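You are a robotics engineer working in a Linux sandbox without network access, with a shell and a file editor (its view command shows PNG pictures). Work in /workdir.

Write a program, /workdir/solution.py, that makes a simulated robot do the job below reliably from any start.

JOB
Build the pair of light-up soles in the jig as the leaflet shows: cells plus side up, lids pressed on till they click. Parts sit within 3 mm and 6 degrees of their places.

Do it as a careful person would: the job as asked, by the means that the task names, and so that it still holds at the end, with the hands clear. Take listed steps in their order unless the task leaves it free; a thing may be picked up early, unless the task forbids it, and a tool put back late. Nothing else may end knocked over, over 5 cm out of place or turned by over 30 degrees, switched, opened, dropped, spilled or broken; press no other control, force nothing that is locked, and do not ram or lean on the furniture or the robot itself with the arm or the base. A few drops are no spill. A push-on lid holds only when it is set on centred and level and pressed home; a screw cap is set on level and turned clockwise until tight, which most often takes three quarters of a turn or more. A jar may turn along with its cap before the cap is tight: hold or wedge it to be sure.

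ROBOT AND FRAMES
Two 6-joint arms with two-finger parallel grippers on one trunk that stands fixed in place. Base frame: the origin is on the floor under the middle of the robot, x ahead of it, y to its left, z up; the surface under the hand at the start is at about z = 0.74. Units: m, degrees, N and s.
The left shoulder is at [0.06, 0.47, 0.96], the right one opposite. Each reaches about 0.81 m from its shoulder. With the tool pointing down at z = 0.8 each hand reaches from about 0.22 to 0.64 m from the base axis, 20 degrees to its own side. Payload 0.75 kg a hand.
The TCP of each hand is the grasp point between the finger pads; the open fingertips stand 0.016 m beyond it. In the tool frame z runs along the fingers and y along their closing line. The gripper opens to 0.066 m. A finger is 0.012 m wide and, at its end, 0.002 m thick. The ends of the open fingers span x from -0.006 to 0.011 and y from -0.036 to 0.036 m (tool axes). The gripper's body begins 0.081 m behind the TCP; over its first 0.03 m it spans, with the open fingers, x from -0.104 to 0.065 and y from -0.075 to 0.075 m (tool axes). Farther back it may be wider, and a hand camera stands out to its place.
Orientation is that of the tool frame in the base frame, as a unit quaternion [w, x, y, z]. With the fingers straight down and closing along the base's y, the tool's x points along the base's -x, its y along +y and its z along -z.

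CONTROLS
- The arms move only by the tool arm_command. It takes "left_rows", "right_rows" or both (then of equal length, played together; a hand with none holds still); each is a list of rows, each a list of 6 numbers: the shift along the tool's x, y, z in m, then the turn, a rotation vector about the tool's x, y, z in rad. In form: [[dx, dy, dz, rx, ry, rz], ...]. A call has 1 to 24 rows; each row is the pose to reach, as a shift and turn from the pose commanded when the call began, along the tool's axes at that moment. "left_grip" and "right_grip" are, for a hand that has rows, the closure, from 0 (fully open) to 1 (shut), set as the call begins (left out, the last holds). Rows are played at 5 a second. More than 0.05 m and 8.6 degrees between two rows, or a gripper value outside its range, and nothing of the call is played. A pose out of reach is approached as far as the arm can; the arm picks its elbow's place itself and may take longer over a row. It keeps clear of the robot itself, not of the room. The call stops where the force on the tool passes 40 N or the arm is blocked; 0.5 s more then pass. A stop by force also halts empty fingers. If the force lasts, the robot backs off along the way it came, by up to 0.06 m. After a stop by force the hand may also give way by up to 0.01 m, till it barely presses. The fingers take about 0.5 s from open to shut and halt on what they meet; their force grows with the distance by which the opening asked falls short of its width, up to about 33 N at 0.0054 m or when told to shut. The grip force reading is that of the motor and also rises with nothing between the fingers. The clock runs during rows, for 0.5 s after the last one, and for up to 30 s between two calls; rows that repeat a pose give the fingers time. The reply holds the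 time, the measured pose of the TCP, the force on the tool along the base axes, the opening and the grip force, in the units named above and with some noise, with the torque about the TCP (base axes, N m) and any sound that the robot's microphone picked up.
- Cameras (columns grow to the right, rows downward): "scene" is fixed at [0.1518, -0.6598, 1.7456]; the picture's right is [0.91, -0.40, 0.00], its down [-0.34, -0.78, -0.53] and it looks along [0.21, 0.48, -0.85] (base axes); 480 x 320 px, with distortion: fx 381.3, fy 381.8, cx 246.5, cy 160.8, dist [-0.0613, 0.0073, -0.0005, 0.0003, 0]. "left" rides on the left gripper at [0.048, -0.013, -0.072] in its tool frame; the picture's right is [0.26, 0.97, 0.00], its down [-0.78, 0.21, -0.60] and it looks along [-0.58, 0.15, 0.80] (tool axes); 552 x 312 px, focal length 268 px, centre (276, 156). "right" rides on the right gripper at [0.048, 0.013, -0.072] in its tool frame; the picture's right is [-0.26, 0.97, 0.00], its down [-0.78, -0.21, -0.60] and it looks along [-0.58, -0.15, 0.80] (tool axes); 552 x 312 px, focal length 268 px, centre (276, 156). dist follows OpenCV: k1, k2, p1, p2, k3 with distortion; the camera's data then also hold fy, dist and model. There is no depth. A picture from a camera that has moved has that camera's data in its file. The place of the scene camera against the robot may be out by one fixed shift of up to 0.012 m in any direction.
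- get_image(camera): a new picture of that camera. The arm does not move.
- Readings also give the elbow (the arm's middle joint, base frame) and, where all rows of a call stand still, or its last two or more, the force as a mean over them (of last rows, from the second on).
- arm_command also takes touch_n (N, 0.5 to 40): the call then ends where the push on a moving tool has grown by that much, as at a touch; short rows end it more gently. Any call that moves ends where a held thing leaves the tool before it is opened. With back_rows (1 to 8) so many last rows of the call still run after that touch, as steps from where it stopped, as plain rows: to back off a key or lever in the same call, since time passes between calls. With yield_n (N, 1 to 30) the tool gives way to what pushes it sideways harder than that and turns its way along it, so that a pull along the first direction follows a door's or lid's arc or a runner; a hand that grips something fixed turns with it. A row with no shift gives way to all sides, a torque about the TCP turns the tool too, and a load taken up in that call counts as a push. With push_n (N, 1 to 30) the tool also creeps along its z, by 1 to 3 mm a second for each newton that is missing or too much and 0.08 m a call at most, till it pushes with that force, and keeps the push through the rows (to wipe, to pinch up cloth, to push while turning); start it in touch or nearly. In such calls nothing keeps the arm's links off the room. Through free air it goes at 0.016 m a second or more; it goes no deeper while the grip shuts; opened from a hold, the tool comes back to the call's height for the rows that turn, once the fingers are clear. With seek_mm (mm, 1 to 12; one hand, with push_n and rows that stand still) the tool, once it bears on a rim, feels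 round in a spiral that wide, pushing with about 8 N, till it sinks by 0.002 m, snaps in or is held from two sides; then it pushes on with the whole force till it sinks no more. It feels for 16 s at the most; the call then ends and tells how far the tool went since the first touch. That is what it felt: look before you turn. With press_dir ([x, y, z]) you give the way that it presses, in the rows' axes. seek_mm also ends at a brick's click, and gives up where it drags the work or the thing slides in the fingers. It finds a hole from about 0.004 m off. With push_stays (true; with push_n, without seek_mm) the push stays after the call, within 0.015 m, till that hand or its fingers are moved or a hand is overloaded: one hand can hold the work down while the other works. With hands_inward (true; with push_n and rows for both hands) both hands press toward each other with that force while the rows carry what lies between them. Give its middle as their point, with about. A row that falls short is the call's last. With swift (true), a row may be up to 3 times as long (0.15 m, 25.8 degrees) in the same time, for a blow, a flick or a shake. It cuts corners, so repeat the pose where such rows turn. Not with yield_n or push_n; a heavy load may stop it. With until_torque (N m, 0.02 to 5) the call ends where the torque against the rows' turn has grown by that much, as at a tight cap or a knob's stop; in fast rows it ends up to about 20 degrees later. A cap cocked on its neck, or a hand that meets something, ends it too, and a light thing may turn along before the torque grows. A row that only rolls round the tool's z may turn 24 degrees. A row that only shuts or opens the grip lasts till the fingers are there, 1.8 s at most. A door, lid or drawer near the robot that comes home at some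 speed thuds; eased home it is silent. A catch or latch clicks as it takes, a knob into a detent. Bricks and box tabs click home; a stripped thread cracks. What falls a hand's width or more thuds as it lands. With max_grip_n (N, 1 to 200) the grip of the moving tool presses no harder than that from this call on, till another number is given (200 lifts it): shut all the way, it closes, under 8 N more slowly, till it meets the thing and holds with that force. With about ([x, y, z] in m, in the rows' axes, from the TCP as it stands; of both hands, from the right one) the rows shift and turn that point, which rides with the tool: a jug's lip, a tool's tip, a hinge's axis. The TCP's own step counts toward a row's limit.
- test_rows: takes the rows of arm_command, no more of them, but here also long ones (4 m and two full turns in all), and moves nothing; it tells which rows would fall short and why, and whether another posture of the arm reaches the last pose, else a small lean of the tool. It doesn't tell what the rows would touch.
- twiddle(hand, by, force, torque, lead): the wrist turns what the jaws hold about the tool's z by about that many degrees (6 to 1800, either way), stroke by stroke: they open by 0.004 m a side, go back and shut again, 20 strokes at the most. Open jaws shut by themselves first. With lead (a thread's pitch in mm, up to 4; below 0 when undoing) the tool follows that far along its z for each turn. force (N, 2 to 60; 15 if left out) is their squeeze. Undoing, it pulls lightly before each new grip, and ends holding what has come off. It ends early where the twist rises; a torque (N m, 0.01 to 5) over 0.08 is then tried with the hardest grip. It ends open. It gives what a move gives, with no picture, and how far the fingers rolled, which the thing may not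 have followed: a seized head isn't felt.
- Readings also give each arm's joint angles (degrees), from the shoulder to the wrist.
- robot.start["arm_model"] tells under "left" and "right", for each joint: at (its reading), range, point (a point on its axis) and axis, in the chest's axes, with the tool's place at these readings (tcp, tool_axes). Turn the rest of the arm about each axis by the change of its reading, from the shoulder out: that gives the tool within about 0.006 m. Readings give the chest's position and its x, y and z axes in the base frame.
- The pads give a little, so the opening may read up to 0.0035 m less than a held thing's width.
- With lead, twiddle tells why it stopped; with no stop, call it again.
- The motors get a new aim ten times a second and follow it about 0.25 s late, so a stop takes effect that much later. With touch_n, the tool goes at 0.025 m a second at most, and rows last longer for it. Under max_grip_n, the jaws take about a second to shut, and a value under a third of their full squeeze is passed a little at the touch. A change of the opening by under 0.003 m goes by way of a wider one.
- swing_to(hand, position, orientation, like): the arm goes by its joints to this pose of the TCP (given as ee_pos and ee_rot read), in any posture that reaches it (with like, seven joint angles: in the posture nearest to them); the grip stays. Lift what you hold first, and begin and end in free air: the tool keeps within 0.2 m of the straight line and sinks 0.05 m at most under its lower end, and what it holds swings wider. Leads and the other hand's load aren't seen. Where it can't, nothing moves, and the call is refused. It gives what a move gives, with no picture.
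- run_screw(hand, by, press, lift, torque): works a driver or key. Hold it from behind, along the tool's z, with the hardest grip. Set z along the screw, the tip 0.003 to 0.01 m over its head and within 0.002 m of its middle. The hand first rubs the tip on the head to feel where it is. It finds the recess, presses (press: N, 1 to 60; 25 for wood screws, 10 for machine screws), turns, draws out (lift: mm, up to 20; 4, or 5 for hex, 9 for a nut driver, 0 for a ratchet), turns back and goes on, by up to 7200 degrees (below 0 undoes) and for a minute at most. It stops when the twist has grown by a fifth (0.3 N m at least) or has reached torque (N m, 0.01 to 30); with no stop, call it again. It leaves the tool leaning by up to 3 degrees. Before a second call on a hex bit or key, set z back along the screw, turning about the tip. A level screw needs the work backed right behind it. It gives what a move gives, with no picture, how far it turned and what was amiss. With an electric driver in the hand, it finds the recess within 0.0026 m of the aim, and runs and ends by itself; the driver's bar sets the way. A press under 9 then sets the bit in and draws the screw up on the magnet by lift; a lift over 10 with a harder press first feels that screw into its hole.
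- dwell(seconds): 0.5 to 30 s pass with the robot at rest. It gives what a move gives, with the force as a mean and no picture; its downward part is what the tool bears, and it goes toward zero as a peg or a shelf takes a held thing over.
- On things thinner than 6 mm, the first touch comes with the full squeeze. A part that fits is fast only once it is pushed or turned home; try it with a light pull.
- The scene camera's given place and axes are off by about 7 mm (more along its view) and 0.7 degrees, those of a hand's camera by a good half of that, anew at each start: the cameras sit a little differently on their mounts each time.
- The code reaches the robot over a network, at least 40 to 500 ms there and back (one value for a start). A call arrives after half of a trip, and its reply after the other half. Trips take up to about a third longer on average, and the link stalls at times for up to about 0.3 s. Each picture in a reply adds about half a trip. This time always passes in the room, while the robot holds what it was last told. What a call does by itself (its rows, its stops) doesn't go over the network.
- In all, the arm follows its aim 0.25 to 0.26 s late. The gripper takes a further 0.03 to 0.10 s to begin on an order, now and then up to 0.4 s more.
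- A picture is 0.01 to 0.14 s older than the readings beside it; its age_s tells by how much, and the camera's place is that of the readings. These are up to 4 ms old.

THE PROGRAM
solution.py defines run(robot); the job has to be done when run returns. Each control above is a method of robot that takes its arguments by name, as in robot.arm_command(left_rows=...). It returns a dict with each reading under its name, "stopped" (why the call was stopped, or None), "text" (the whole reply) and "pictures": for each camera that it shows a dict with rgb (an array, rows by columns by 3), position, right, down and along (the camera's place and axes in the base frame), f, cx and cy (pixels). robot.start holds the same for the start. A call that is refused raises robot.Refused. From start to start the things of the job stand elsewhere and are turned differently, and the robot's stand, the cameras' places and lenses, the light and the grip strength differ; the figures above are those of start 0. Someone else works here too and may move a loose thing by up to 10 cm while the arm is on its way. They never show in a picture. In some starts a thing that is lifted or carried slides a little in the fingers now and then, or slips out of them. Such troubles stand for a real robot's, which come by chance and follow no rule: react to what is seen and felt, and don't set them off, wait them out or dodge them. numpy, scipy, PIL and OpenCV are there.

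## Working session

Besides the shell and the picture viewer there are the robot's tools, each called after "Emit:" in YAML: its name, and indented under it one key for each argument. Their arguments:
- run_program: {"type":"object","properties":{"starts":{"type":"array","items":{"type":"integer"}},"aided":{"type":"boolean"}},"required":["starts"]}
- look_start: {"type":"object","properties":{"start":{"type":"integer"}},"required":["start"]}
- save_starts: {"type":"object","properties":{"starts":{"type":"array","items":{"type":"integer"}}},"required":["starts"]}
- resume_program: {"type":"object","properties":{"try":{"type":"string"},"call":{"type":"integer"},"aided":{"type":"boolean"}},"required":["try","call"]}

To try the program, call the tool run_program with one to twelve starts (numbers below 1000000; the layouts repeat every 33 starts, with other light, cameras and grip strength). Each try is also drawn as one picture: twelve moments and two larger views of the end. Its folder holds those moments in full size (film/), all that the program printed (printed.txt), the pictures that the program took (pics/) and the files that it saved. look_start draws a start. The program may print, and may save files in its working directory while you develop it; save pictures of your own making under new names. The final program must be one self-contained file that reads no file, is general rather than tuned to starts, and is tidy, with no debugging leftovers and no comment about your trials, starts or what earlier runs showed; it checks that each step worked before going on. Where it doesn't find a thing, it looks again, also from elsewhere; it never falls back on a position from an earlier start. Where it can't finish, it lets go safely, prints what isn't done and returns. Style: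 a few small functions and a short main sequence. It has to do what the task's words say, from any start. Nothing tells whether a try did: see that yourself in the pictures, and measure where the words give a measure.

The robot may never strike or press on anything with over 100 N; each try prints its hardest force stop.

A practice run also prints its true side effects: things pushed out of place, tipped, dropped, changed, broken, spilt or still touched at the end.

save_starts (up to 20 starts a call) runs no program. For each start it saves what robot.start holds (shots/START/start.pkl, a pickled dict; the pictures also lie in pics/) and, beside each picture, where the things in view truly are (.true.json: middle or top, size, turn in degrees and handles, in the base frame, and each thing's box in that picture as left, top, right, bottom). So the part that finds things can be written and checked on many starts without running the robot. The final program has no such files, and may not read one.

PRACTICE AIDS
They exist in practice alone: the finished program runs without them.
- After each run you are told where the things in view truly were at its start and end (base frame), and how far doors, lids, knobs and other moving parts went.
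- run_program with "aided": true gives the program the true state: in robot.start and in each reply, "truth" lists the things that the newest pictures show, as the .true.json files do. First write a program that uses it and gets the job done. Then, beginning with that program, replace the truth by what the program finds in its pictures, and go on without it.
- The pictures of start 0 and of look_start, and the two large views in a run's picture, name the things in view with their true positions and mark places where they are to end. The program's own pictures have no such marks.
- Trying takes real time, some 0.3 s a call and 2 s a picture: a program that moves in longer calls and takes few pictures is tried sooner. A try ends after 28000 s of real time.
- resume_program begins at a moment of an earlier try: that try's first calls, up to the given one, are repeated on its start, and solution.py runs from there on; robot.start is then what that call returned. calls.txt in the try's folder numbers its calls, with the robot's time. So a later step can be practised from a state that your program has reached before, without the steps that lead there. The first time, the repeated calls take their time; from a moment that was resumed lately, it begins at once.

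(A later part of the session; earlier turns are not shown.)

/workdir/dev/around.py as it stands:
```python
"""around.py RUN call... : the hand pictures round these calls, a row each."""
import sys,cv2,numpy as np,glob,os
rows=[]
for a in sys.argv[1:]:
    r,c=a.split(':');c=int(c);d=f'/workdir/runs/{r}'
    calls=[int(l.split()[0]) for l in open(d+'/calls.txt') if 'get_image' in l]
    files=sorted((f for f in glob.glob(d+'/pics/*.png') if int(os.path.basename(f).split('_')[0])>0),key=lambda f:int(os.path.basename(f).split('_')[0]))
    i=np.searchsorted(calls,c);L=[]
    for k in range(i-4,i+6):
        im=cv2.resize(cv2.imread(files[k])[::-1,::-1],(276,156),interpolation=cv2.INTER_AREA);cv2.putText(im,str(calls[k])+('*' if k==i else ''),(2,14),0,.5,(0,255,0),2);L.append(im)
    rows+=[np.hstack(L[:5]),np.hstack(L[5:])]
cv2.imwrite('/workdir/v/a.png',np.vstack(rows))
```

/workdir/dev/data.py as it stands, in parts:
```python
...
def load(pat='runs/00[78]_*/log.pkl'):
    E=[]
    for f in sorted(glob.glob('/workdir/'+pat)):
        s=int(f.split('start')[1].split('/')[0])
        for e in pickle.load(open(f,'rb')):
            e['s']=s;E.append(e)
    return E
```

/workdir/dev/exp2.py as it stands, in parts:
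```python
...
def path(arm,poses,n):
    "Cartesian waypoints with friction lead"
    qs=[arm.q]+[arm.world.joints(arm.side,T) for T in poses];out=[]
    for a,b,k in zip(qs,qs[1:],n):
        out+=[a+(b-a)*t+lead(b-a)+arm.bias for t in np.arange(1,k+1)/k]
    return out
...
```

```bash
cd /workdir && python3 - <<'E'
import cv2,glob,os,numpy as np,json
d='/workdir/runs/041_start211'
F={int(os.path.basename(f).split('_')[0]):f for f in glob.glob(d+'/pics/*.png')}
L=[]
for n in range(860,896):
    im=cv2.resize(cv2.imread(F[n])[::-1,::-1],(345,195),interpolation=cv2.INTER_AREA)
    j=json.load(open(F[n][:-3]+'json'))
    cv2.putText(im,f"{n} {np.round(np.array(j['position'])*1000).astype(int)}",(2,14),0,.5,(0,255,0),1);L.append(im)
cv2.imwrite('v/a.png',np.vstack([np.hstack(L[i:i+4]) for i in range(0,28,4)]))
E
sed -n 975,1005p solution.py; sed -n 1392,1428p solution.py; sed -n 1487,1545p solution.py; sed -n 1746,1818p solution.py
```

```text
        raise Trouble(f"the {thing.kind} is out of reach")
    return first_leg


def somersault(room, disc):
    """The leg that takes a disc with the hand leaning one way and stands it on edge with it leaning the other."""
    heights, spots, found = room.heights(disc), room.free_spots(disc, 40), []
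    spots = spots[spots[:, 2, 3] < TABLE + 1][::5] @ spin(Z, yaw_of(disc.T))
    for grasp in (Grasp(*fields) for fields in zip(*grasps(disc.kind, 1)) if abs(fields[0][2, 0]) > 0.55):
        upright = raised(spots @ spin(grasp.T[:3, 1], -rad(84) * np.sign(grasp.T[2, 0])), disc.shape.radius - 1.5)
        for side in (1, -1):
            cost = grasp.cost + doubts(disc, side, grasp.T)
            cost += strain(room.world, side, heights, (disc.T @ grasp.T)[None], grasp.opening)[0]
            if cost < np.inf:
                far = np.maximum(norm(spots[:, :2, 3] - shoulder(side)[:2], axis=1) - 500, 0) / 100
                costs = cost + far + strain(room.world, side, heights, upright @ grasp.T, grasp.opening)
                found.append((costs.min(), Leg(side, grasp, upright[costs.argmin()], False)))
    cost, leg = min(found, key=lambda f: f[0], default=(np.inf, None))
    if cost == np.inf:
        raise Trouble(f"the {disc.kind} can't be turned over")
    return leg


# ---------------------------------------------------------------- moving an arm

# A joint comes to rest this far past its command under the arm's weight, and this far short of it by friction.
SAG, SAG_PER_MM = rad([0, 0.5, -0.15, -0.1, 0.1, 0.1]), rad([0, 0.2, -0.1, 0, 0.05, 0]) / 150
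FRICTION = rad([0.05, 0.9, 0.45, 0.45, 0.5, 0.25])
CRUISE = TABLE + 70
SLIP = np.r_[0.3, 0.2, 0.3, rad([0.8, 1.5, 0.5])]

    def fallen(self, view, kind):
        """Enters a part that lies unknown on top of something, if there is one."""
        for _, side, T in list(self.world.sightings(view, kind, TABLE + 22, FALLEN)):
            thing = Thing(kind, side)
            thing.T, thing.askew = T, True
            unknown = all(norm((t.T - T)[:2, 3]) > 12 for t in self.world.all(kind))
            if unknown and any(t.covers(T, thing.shape.radius + 5) for t in self.world.things) and self.examine(thing):
                return

    def cells(self, view):
        """Enters the cells that a picture shows on the mat, on a rest or fallen at its foot."""
        self.world.notice(view, "cell")
        places = [(REST_HEIGHT * Z, ON_REST)] + [(p, ASKEW) for d in (32, 44, 56) for p in at_height(circle(d)[::4], 2)]
        for rest in self.world.all("cell rest"):
            if view.takes_in(rest.T[None, :3, 3])[0]:
                fits = [self.world.trial(view, SHAPES[1]["cell"], rest.T @ pose(p), doubt) for p, doubt in places]
                best = np.argmax([share * (count > 25) + 0.2 * (i == 0) for i, (_, share, count) in enumerate(fits)])
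                T, share, _ = fits[best]
                if share > 0.6 and all(norm((t.T - T)[:2, 3]) > 15 for t in self.world.all("cell")):
                    self.world.put(cell := Thing("cell", 1), T, places[best][1])
                    cell.askew = best > 0

    def search(self, kind, side, near):
        """Looks for a part that is missing, from the place where it was last known outward."""
        known = set(self.loose(kind, side))
        for view in self.sweep(norm(SPOTS[:, :2] - near[:2, 3], axis=1) / 200):
            if kind == "cell":
                self.cells(view)
            if not [thing for thing in set(self.loose(kind, side)) - known if self.examine(thing)]:
                self.fallen(view, kind)
            if set(self.loose(kind, side)) - known:
                return
        if not self.loose(kind, side):
            raise Trouble(f"no {kind} is to be found")

    # ------------------------------------------------------------ carrying the parts

    def let_go(self, arm, T, doubt):
        thing, arm.load = arm.load, None
        arm.grip(arm.width + (5 if thing.kind == "cell" else 8))
        self.world.put(thing, T, doubt)
        arm.rise(55)

    def set_down(self, arm, spot):
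        arm.travel(raised(spot, 55) @ inv(arm.hold))
        for height in (22, -1):
            self.look(arm)
            tips = carry(spot @ inv(arm.hold), skin(arm.width))[:, 2].min()
            arm.glide(raised(spot, max(height, TABLE - tips)) @ inv(arm.hold), free=height > 0)
        self.let_go(arm, level(arm.T @ arm.hold, spot[2, 3]), np.r_[2, 2, LYING[2:5], 0.06])

    def free_spot(self, arm):
        """The handiest spot of the mat for the held part."""
        spots = self.room.free_spots(arm.load, 20)
        poses = raised(spots, 2) @ inv(arm.grasped)
        costs = strain(self.world, arm.side, self.room.heights(arm.load), poses, arm.width + 8, 4)
        return spots[np.argmin(costs + norm((poses - arm.T)[:, :3, 3], axis=1) / 200 + spots[:, 2, 3] / 5)]

    def unload(self, arm):
        """Lets go, low over the mat, of a part whose place in the fingers isn't known."""
        with suppress(Lost):
            if not arm.empty():
                T = raised(self.free_spot(arm), 2) @ inv(arm.grasped)
                arm.travel(raised(T, 55))
                arm.glide(T, free=False)
        arm.load = None
        arm.grip(arm.width + 12)

    def put_on_rest(self, cell):
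        """Takes a cell toward a free rest, where slanting fingers can reach round it. Tells whether it could."""
        others = [t for t in self.world.all("cell") if t is not cell]
        for rest in sorted(self.world.all("cell rest"), key=lambda rest: norm(rest.top - cell.top)):
            with suppress(Trouble):
                if not any(rest.covers(t.T) for t in others):
                    leg = route(self.room, cell, raised(rest.T, REST_HEIGHT))
                    self.set_down(self.pick(cell, leg), leg.target)
                    cell.tried.pop()
                    return True
        return False

    def turn_over(self, disc):
        """Stands a cell or a lid on its edge, drags it past upright and lets it fall on its other face."""
        if disc.kind == "cell" and disc.T[2, 3] < TABLE + 5 and self.put_on_rest(disc):
            return
        leg = somersault(self.room, disc)
        arm = self.pick(disc, leg, gently=True)
        T, ahead = leg.target @ inv(arm.hold), leg.target[:3, 2] * [1, 1, 0]
        arm.travel(raised(T, 55))
        for height in (22, -1.5):
            arm.glide(raised(T, height), free=height > 0)
        steps = (5, 10, 15) if disc.kind == "cell" else (7, 14, 21)
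        arm.trace([pose(step * ahead - (1 + 0.4 * step) * Z) @ T for step in steps], [4, 4, 4])
        self.let_go(arm, level(pose((steps[-1] - 2) * ahead) @ leg.target, TABLE), LYING)
        raise Lost

    def descend(self, arm, thing, local, allowance=(0, 0, 0)):
    def install(self, kind, side):
        """Brings one part home, whatever becomes of it on the way. One that is in already is checked anew."""
        seat, local = self.seat_for(kind, side)
        thing, tried = next(iter(self.fitted(kind, side)), None), []
        if kind == "lid" and not self.fitted("cell", side):
            raise Trouble("the cell must go in first")
        for _ in range(20):
            if thing is None:
                if not self.loose(kind, side):
                    self.search(kind, side, self.jig.T)
                thing = max(self.loose(kind, side), key=lambda t: (t.askew, t.T[1, 3] * side))
                thing.side, thing.tried = side, tried
                home = thing.nearest(seat.T @ local)
                if norm((thing.T - home)[:2, 3]) < 7 and thing.T[:3, 0] @ home[:3, 0] > 0.95:
                    thing.seat, thing.local = seat, inv(seat.T) @ home
            try:
                if not thing.seat:
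                    self.carry_on(thing, seat, local)
                if thing.seat and self.settle(thing):
                    break
            except Lost:
                near = thing.T
                if self.busy.load:
                    self.unload(self.busy)
                    near = self.busy.T
                self.world.things.remove(thing)
                thing = None
                self.search(kind, side, near)
            except Trouble:
                if thing.seat or len(self.loose(kind, side)) < 2:
                    raise
                self.world.things.remove(thing)
                thing = None
        else:
            raise Trouble(f"the {kind} won't go in")
        if kind == "cell" and not self.plus_up(thing):
            raise Trouble("the cell shows no plus")

    def clear(self):
        """Puts down what a hand still holds and takes the hands away from the work."""
        for arm in sorted(self.arms.values(), key=lambda arm: arm is not self.busy):
            with suppress(Trouble, ValueError, self.robot.Refused):
                if arm.load:
                    self.unload(arm)
                arm.travel(arm.home, OPEN)

    def withdraw(self):
        """Takes the hands back to where they began, high over the bench."""
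        self.clear()
        for arm in reversed(self.outer_first):
            with suppress(self.robot.Refused):
                arm.travel(self.world.hand(arm.side, arm.first))

    def attempt(self, name, step, *args):
        """Does one step. If it can't be finished, lets go and notes why."""
        self.undone.pop(name, None)
        try:
            step(*args)
        except (Trouble, Lost, ValueError, self.robot.Refused) as trouble:
            self.undone[name] = str(trouble) or "the part was lost from sight"
            self.clear()


def run(robot):
    job = Job(robot)
    job.attempt("the whole job", job.survey)
    if not job.undone:
        for kind in ORDER + SHALLOW:
            job.attempt(f"the left {kind}", job.install, kind, 1)
            job.attempt(f"the right {kind}", job.install, kind, -1)
    job.withdraw()
    for name, reason in job.undone.items():
        print(f"Not done: {name} ({reason}).")
Traceback (most recent call last):
  File "<stdin>", line 6, in <module>
KeyError: 861
```

View /workdir/v/a.png

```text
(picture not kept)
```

```bash
cd /workdir && python3 - <<'E'
import cv2,glob,os,numpy as np,json
d='/workdir/runs/041_start211'
F={int(os.path.basename(f).split('_')[0]):f for f in glob.glob(d+'/pics/*.png')}
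L=[]
for n in [k for k in sorted(F) if k>=860][:40]:
    im=cv2.resize(cv2.imread(F[n])[::-1,::-1],(310,175),interpolation=cv2.INTER_AREA)
    j=json.load(open(F[n][:-3]+'json'))
    cv2.putText(im,f"{n} {np.round(np.array(j['position'])*1000).astype(int)}",(2,14),0,.5,(0,255,0),1);L.append(im)
cv2.imwrite('v/a.png',np.vstack([np.hstack(L[i:i+5]) for i in range(0,40,5)]))
E
```

```text
(no output)
```

View /workdir/v/a.png

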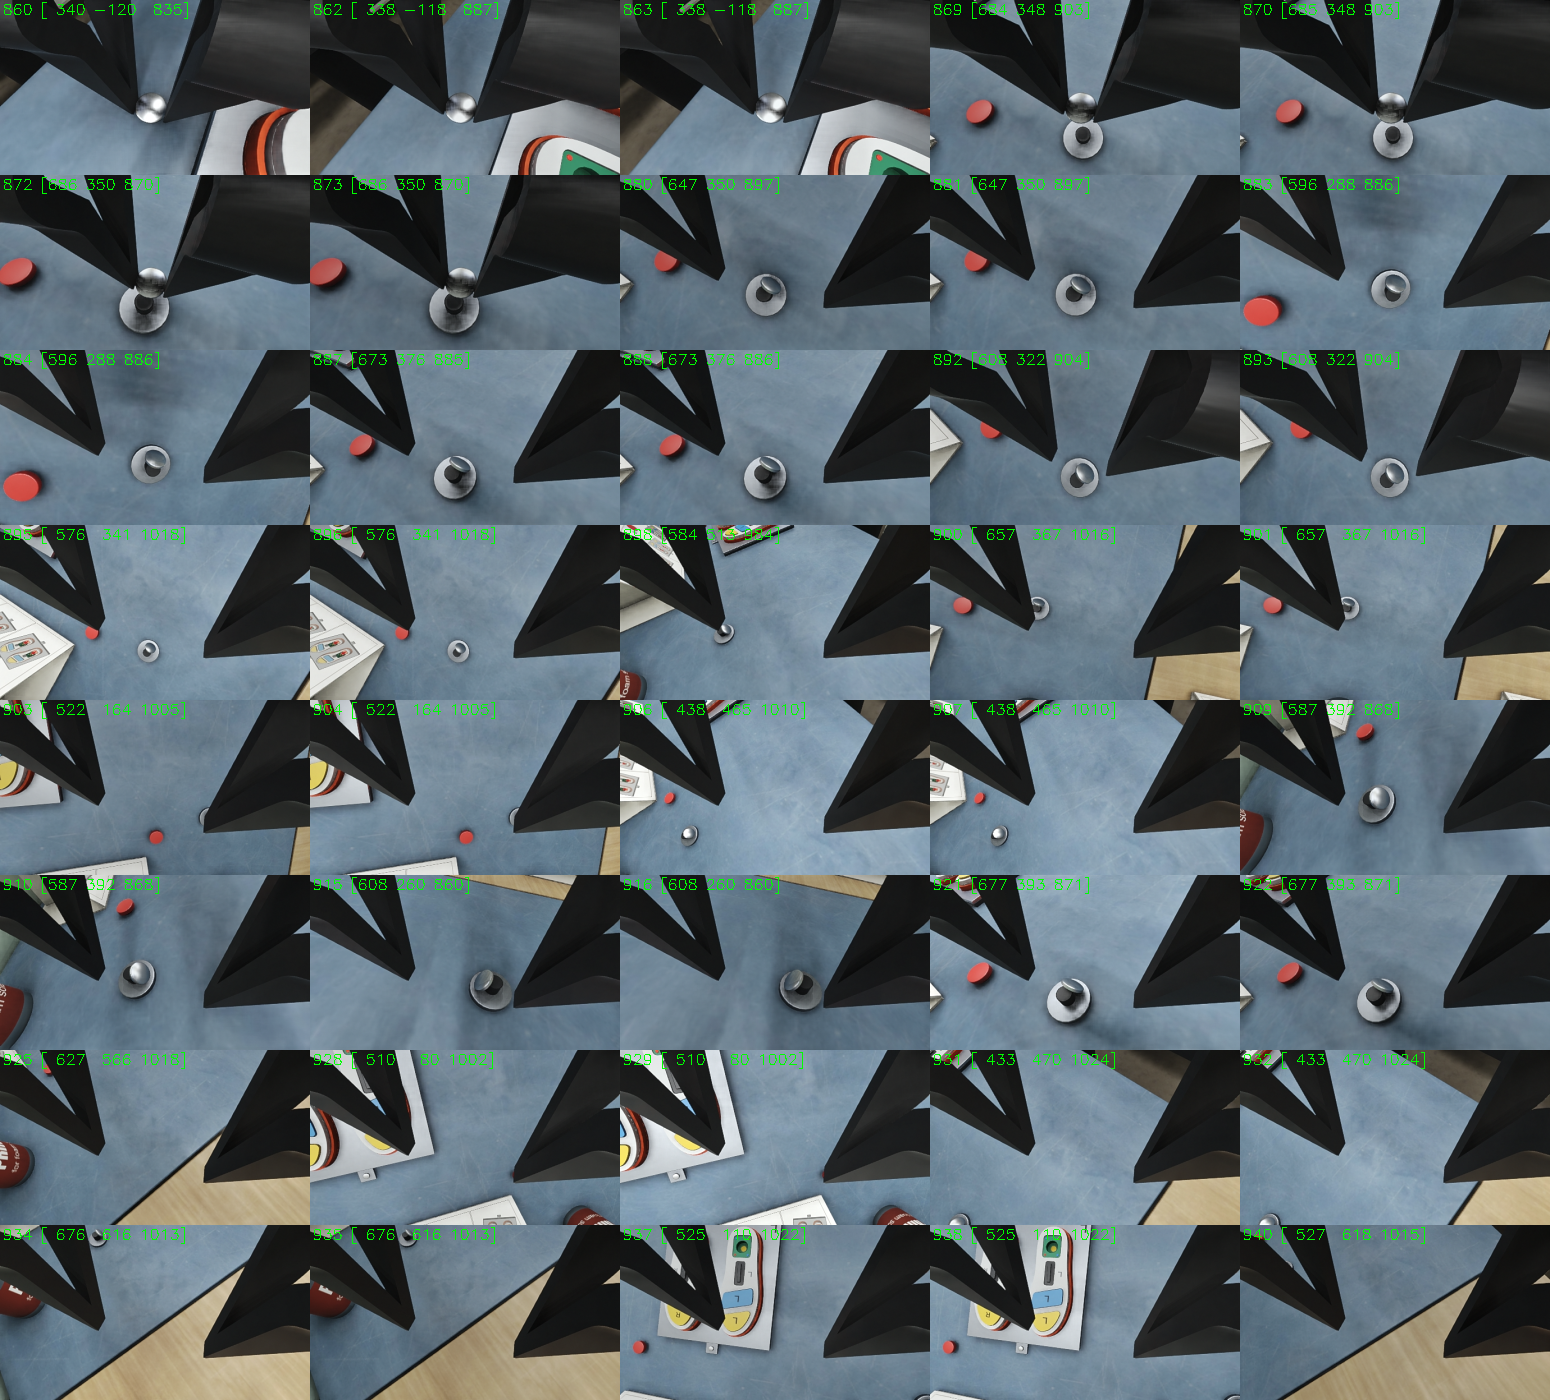

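```bash
cd /workdir && for s in 184 187 190 193 196 199 202 205 209 211; do echo "$s $(tail -1 runs/041_start$s/calls.txt) | tests $(grep -c test_rows runs/041_start$s/calls.txt) | printed: $(cat runs/041_start$s/printed.txt | wc -l)"; done; head -5 runs/041_start202/calls.txt; python3 - <<'E'
import cv2,glob,os,numpy as np
S=(112,84)
rows=[]
for s in (184,187,190,193,196,199,202,205,209,211):
    d=f'/workdir/runs/041_start{s}'
    lines=[l.split() for l in open(d+'/calls.txt') if l[0].isdigit()]
    calls=[int(l[0]) for l in lines if 'get_image' in l]
    files=sorted((f for f in glob.glob(d+'/pics/*.png') if int(os.path.basename(f).split('_')[0])>0),key=lambda f:int(os.path.basename(f).split('_')[0]))
    print(s,len(calls),len(files))
d='/workdir/runs/041_start202'
lines=[l.split() for l in open(d+'/calls.txt') if l[0].isdigit()]
calls=[int(l[0]) for l in lines if 'get_image' in l]
files=sorted((f for f in glob.glob(d+'/pics/*.png') if int(os.path.basename(f).split('_')[0])>0),key=lambda f:int(os.path.basename(f).split('_')[0]))
i=np.searchsorted(calls,703);L=[]
for k in range(i-28,i+44):
    im=cv2.resize(cv2.imread(files[k])[::-1,::-1],(196,110),interpolation=cv2.INTER_AREA);cv2.putText(im,str(calls[k]),(2,14),0,.5,(0,255,0),1);L.append(im)
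cv2.imwrite('v/a.png',np.vstack([np.hstack(L[j:j+8]) for j in range(0,72,8)]))
E
sed -n 1429,1486p solution.py
```

```text
184 847 1613.1 s arm_command | tests 22 | printed: 0
187 864 1630.1 s arm_command | tests 23 | printed: 0
190 889 1411.2 s arm_command | tests 18 | printed: 0
193 781 1086.0 s arm_command | tests 18 | printed: 0
196 779 1162.2 s arm_command | tests 20 | printed: 0
199 770 1183.8 s arm_command | tests 19 | printed: 0
202 989 1779.2 s arm_command | tests 25 | printed: 0
205 777 1406.2 s arm_command | tests 20 | printed: 0
209 636 1133.4 s arm_command | tests 18 | printed: 0
211 1254 1778.2 s arm_command | tests 24 | printed: 2
1 2.2 s arm_command
2 5.6 s arm_command
3 7.6 s arm_command
4 7.9 s get_image
5 10.1 s arm_command
184 321 321
187 339 339
190 368 368
193 333 333
196 286 286
199 290 290
202 348 348
205 276 276
209 227 227
211 531 531
    def hold_on(self, view, thing, grasp):
        """A part's pose in the fingers, which may have pushed or turned it. Unseen, it counts as centred by them."""
        for by in (2, 6):
            self.world.loosen(thing, by)
            if self.world.observe(view, thing):
                return inv(view.hand) @ thing.T
        hold = inv(view.hand) @ thing.T
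        return pose(-(hold @ grasp.T)[1, 3] * Y) @ hold

    def sight(self, arm, thing):
        """Looks whether a part still lies where the hand is making for."""
        view, planned, side = self.look(arm), thing.T, thing.side
        if "cushion" in thing.kind and not thing.askew:
            self.world.notice(view, thing.kind)
        change = twist(inv(planned) @ thing.T)
        moved = thing.side != side or norm(change[:3]) > 15 or norm(change[3:]) > 0.3
        if moved or not self.world.observe(view, thing):
            raise Lost

    def straddle(self, arm, thing, grasp):
        """Lowers the open fingers round a part, and once more if they come to rest amiss."""
        allowance, on_mat = np.zeros(3), thing.top[2] - DEPTHS[thing.kind] < TABLE
        for tries in range(6):
            self.sight(arm, thing)
            arm.glide(pose(allowance) @ thing.T @ grasp.T, free=False)
            miss = ((arm.T - thing.T @ grasp.T) @ [3, 0, 16, 1])[:3]
            if on_mat:
                miss[2] -= np.clip(miss[2], 0, 1.7)
            if abs(miss[2]) < 1.3 + np.sqrt(tries) / 2 and abs(miss @ arm.T[:3, 0]) < 2.5:
                return
            allowance -= 0.6 * np.clip(miss, -6, [6, 6, 3 - 2.5 * (miss[2] > DEPTHS[thing.kind] - 1 > 3)])
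            allowance[2] = max(allowance[2], -2 if on_mat else -4.5)
            self.world.loosen(thing, 1)
            arm.rise(26)

    def pick(self, thing, leg, gently=False):
        """Takes hold of a part and lifts it. Returns the arm."""
        arm, grasp = self.use(leg.side), leg.grasp
        thing.tried.append(leg)
        arm.travel(raised(thing.T @ grasp.T, 28) @ pose(-35 * Z), grasp.opening)
        if arm.meets_itself(raised(thing.T @ grasp.T, -6)):
            thing.tried.append(leg)
            raise Lost
        self.sight(arm, thing)
        arm.glide(raised(thing.T @ grasp.T, 28))
        self.straddle(arm, thing, grasp)
        arm.grip(0, 15 if gently or thing.kind == "cell" else 200)
        view = self.look(arm)
        if not 0.9 * grasp.width - 2 < arm.width < grasp.width + 3:
            arm.grip(grasp.opening)
            thing.tried.append(leg)
            raise Lost
        arm.hold = arm.grasped = self.hold_on(view, thing, grasp)
        arm.load, thing.askew = thing, False
        arm.rise(55)
        arm.look()
        return arm
```

View /workdir/v/a.png

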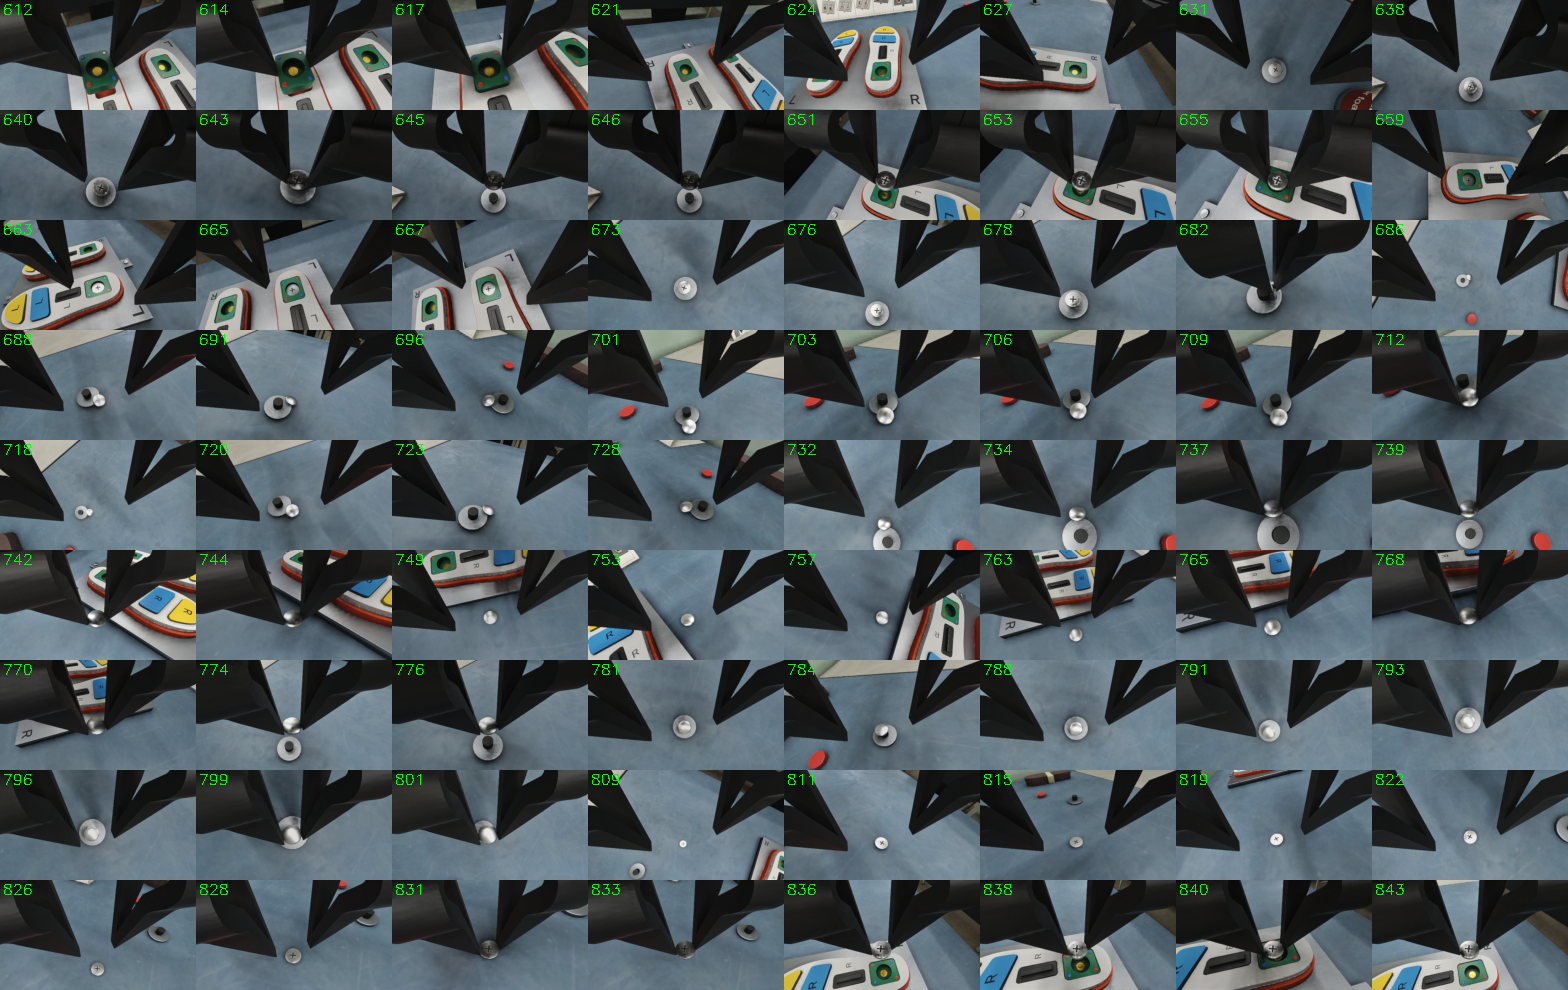

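```bash
cd /workdir && python3 - <<'E'
import cv2,glob,os,numpy as np,json
rows=[]
for s in (184,187,190,193,196,199,202,205,209):
    d=f'/workdir/runs/041_start{s}'
    lines=[l.split() for l in open(d+'/calls.txt') if l[0].isdigit()]
    calls=[int(l[0]) for l in lines if 'get_image' in l]
    files=sorted((f for f in glob.glob(d+'/pics/*.png') if int(os.path.basename(f).split('_')[0])>0),key=lambda f:int(os.path.basename(f).split('_')[0]))
    z=[json.load(open(f[:-3]+'json'))['position'][2] for f in files]
    print(s,[(c,round(h*1000)) for c,h in zip(calls,z) if h>.985 and c>25])
E
```

```text
184 [(27, 1040), (29, 1042), (31, 1028), (34, 1042), (36, 1045), (38, 1042), (40, 1019), (42, 1015), (44, 1037), (46, 1019), (181, 1027), (183, 986)]
187 [(26, 1036), (28, 1037), (29, 1037), (31, 1027), (32, 1027), (35, 1039), (36, 1039), (38, 1038), (39, 1038), (41, 1037), (42, 1037), (44, 1013), (45, 1014), (47, 1012), (48, 1012), (50, 1034), (51, 1034), (53, 1001), (54, 1001), (59, 986), (60, 987)]
190 [(28, 1040), (30, 1041), (32, 1030), (35, 1042), (37, 1043), (39, 1041), (41, 1016), (43, 1017), (45, 1039), (50, 1009), (299, 1028), (301, 1001), (302, 1001), (304, 995), (306, 996), (319, 1022), (321, 1001), (333, 990), (335, 998), (336, 998), (338, 1031), (340, 1011), (341, 1011), (343, 1015), (345, 993), (346, 993), (348, 1011), (349, 1011), (351, 1028), (361, 1010), (365, 1021), (377, 1008), (379, 1005), (384, 1007), (390, 1020), (392, 1023), (395, 1024), (397, 1004), (402, 1005), (404, 1002), (408, 1027), (409, 1027), (412, 1020), (416, 1017), (419, 1011)]
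193 [(27, 1035), (28, 1035), (32, 1039), (34, 1041), (36, 1029), (39, 1042), (41, 1043), (43, 1040), (45, 1017), (47, 1017), (49, 1038), (51, 1013), (53, 1004)]
196 [(29, 1040), (31, 1041), (33, 1029), (36, 1040), (38, 1044), (40, 1042), (42, 1019), (44, 1015), (46, 1036), (48, 1008)]
199 [(26, 1040), (28, 1042), (29, 1042), (31, 1030), (32, 1030), (35, 1042), (37, 1041), (39, 1039), (41, 1017), (43, 1017), (45, 1038), (49, 1016), (50, 1016)]
202 [(27, 1039), (29, 1040), (31, 1030), (34, 1040), (36, 1043), (38, 1044), (40, 1020), (42, 1017), (44, 1036), (46, 1023), (397, 1021), (399, 1008), (410, 1011), (412, 994), (414, 1012), (428, 1009), (430, 1006), (432, 996), (437, 1013), (439, 1027), (451, 1018), (454, 1030), (456, 985), (459, 1031), (461, 1023), (465, 1008), (467, 1018), (469, 990), (471, 1007), (473, 1012), (478, 1028), (484, 1009), (487, 1007), (488, 1007), (490, 992), (491, 992), (494, 1008), (506, 992), (686, 1033), (718, 1025), (809, 1030)]
205 [(27, 1040), (29, 1030), (32, 1041), (34, 1043), (36, 1038), (38, 1015), (40, 1017), (42, 1036), (44, 1014), (148, 1020)]
209 [(27, 1041), (29, 1029), (32, 1040), (34, 1042), (36, 1042), (38, 1019), (40, 1016), (42, 1038), (44, 1020), (52, 1025)]
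```

```bash
cd /workdir && python3 dev/around.py 041_start184:181 041_start190:299 041_start202:397 041_start205:148 041_start209:52
```

```text
(no output)
```

View /workdir/v/a.png

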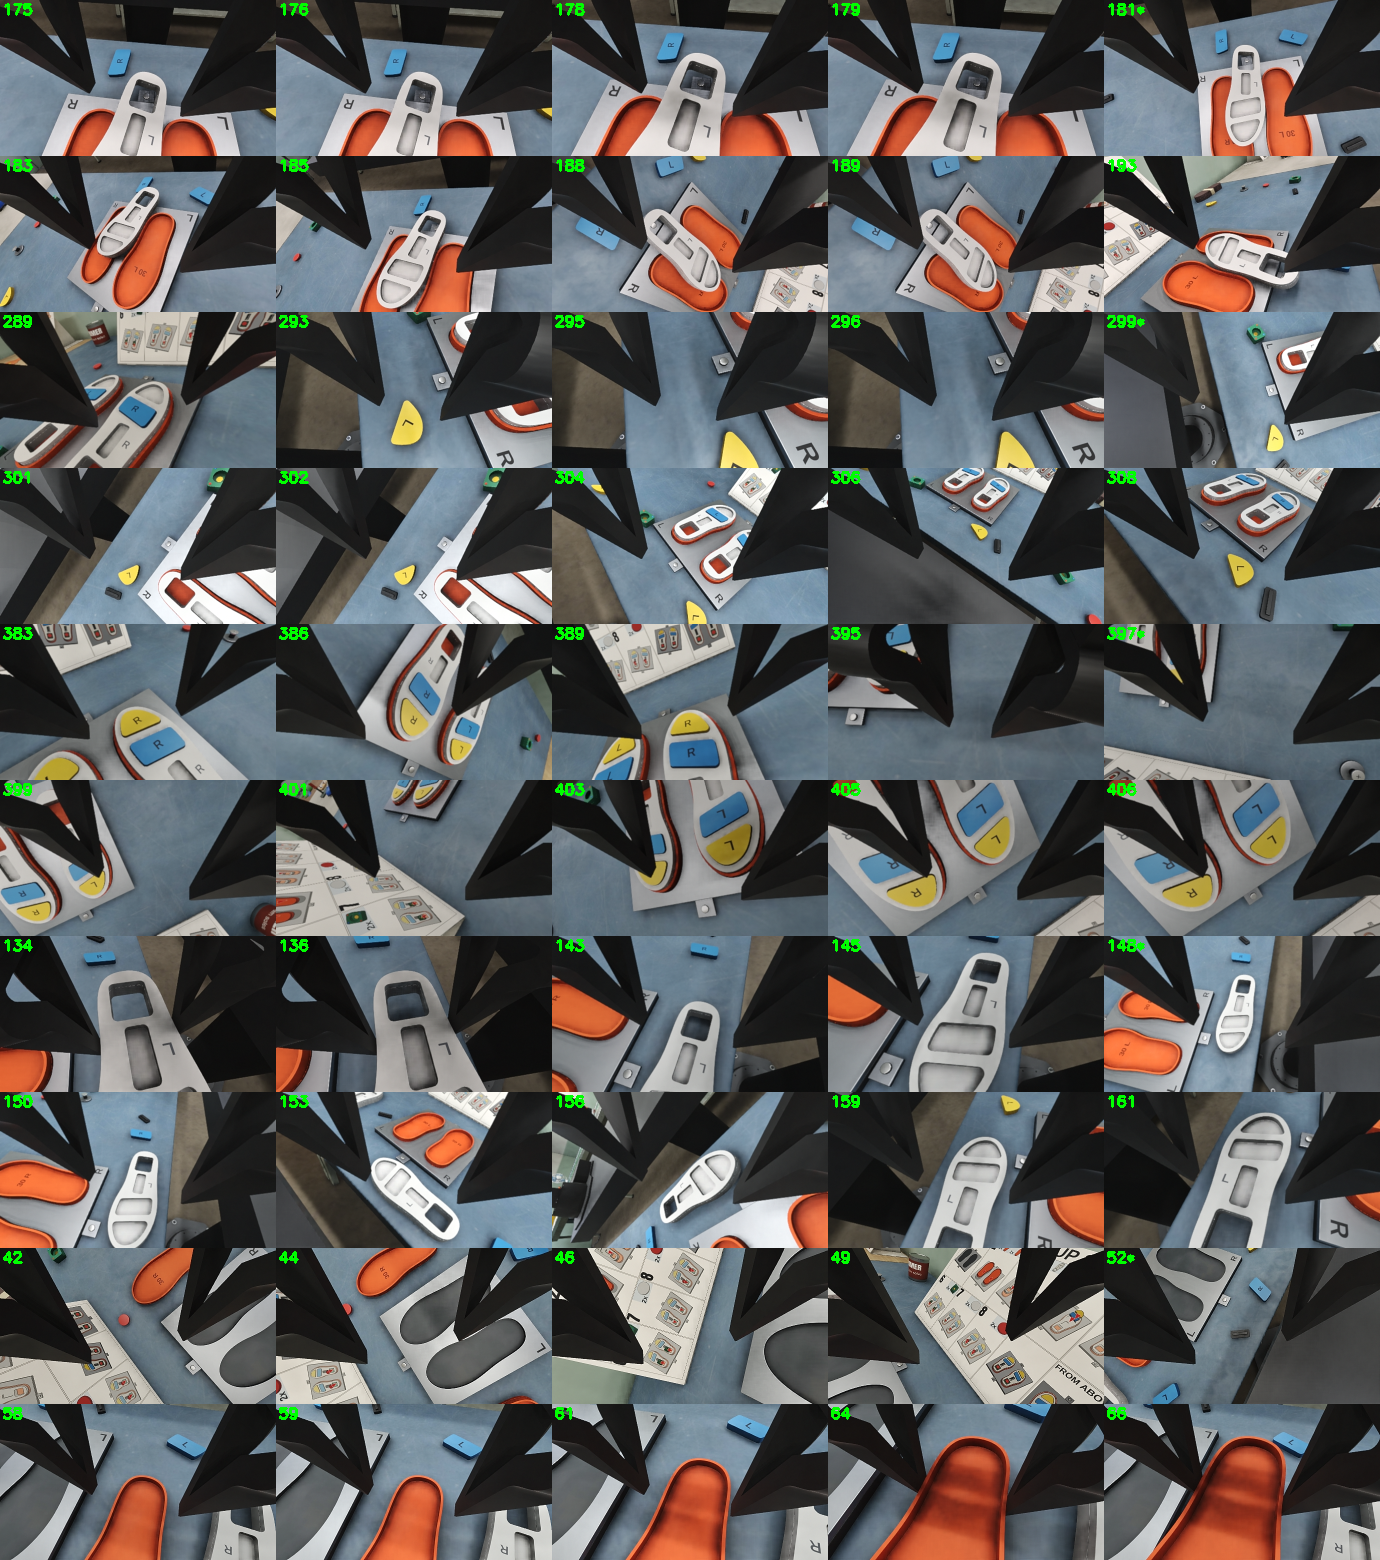

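```bash
cd /workdir && python3 dev/around.py 041_start184:145 041_start184:165; cmp solution.py runs/041_start184/solution.py && echo "tested file == solution.py"; python3 -m py_compile solution.py && echo compiles; grep -nE "open\(|imwrite|pickle|truth|np\.load|TODO|debug" solution.py; grep -n "print(" solution.py
```

```text
tested file == solution.py
compiles
844:def footprint(thing, margin=0.0):
867:            self.mat |= footprint(thing, 20)
878:                close = np.where(footprint(thing, 1), np.maximum(close, np.float32(thing.top[2])), close)
890:                ground[footprint(t)] = t.top[2]
893:                ground[footprint(t)] = 2000
1818:        print(f"Not done: {name} ({reason}).")
```

View /workdir/v/a.png

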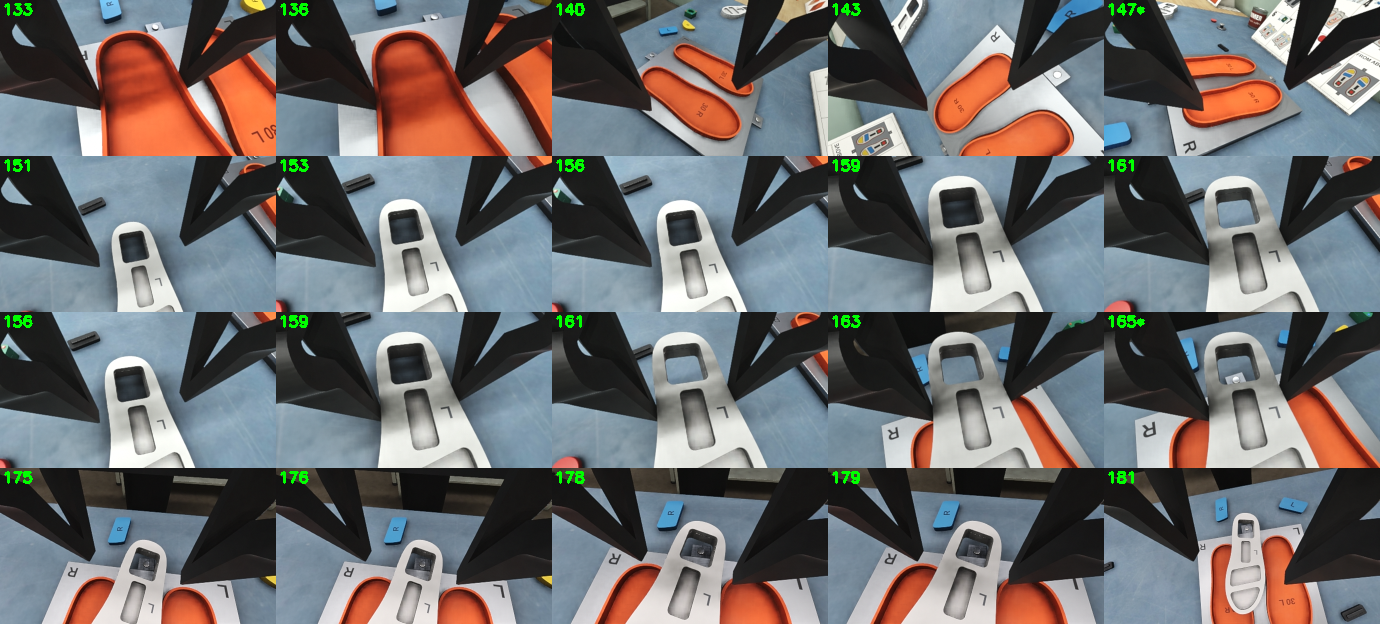

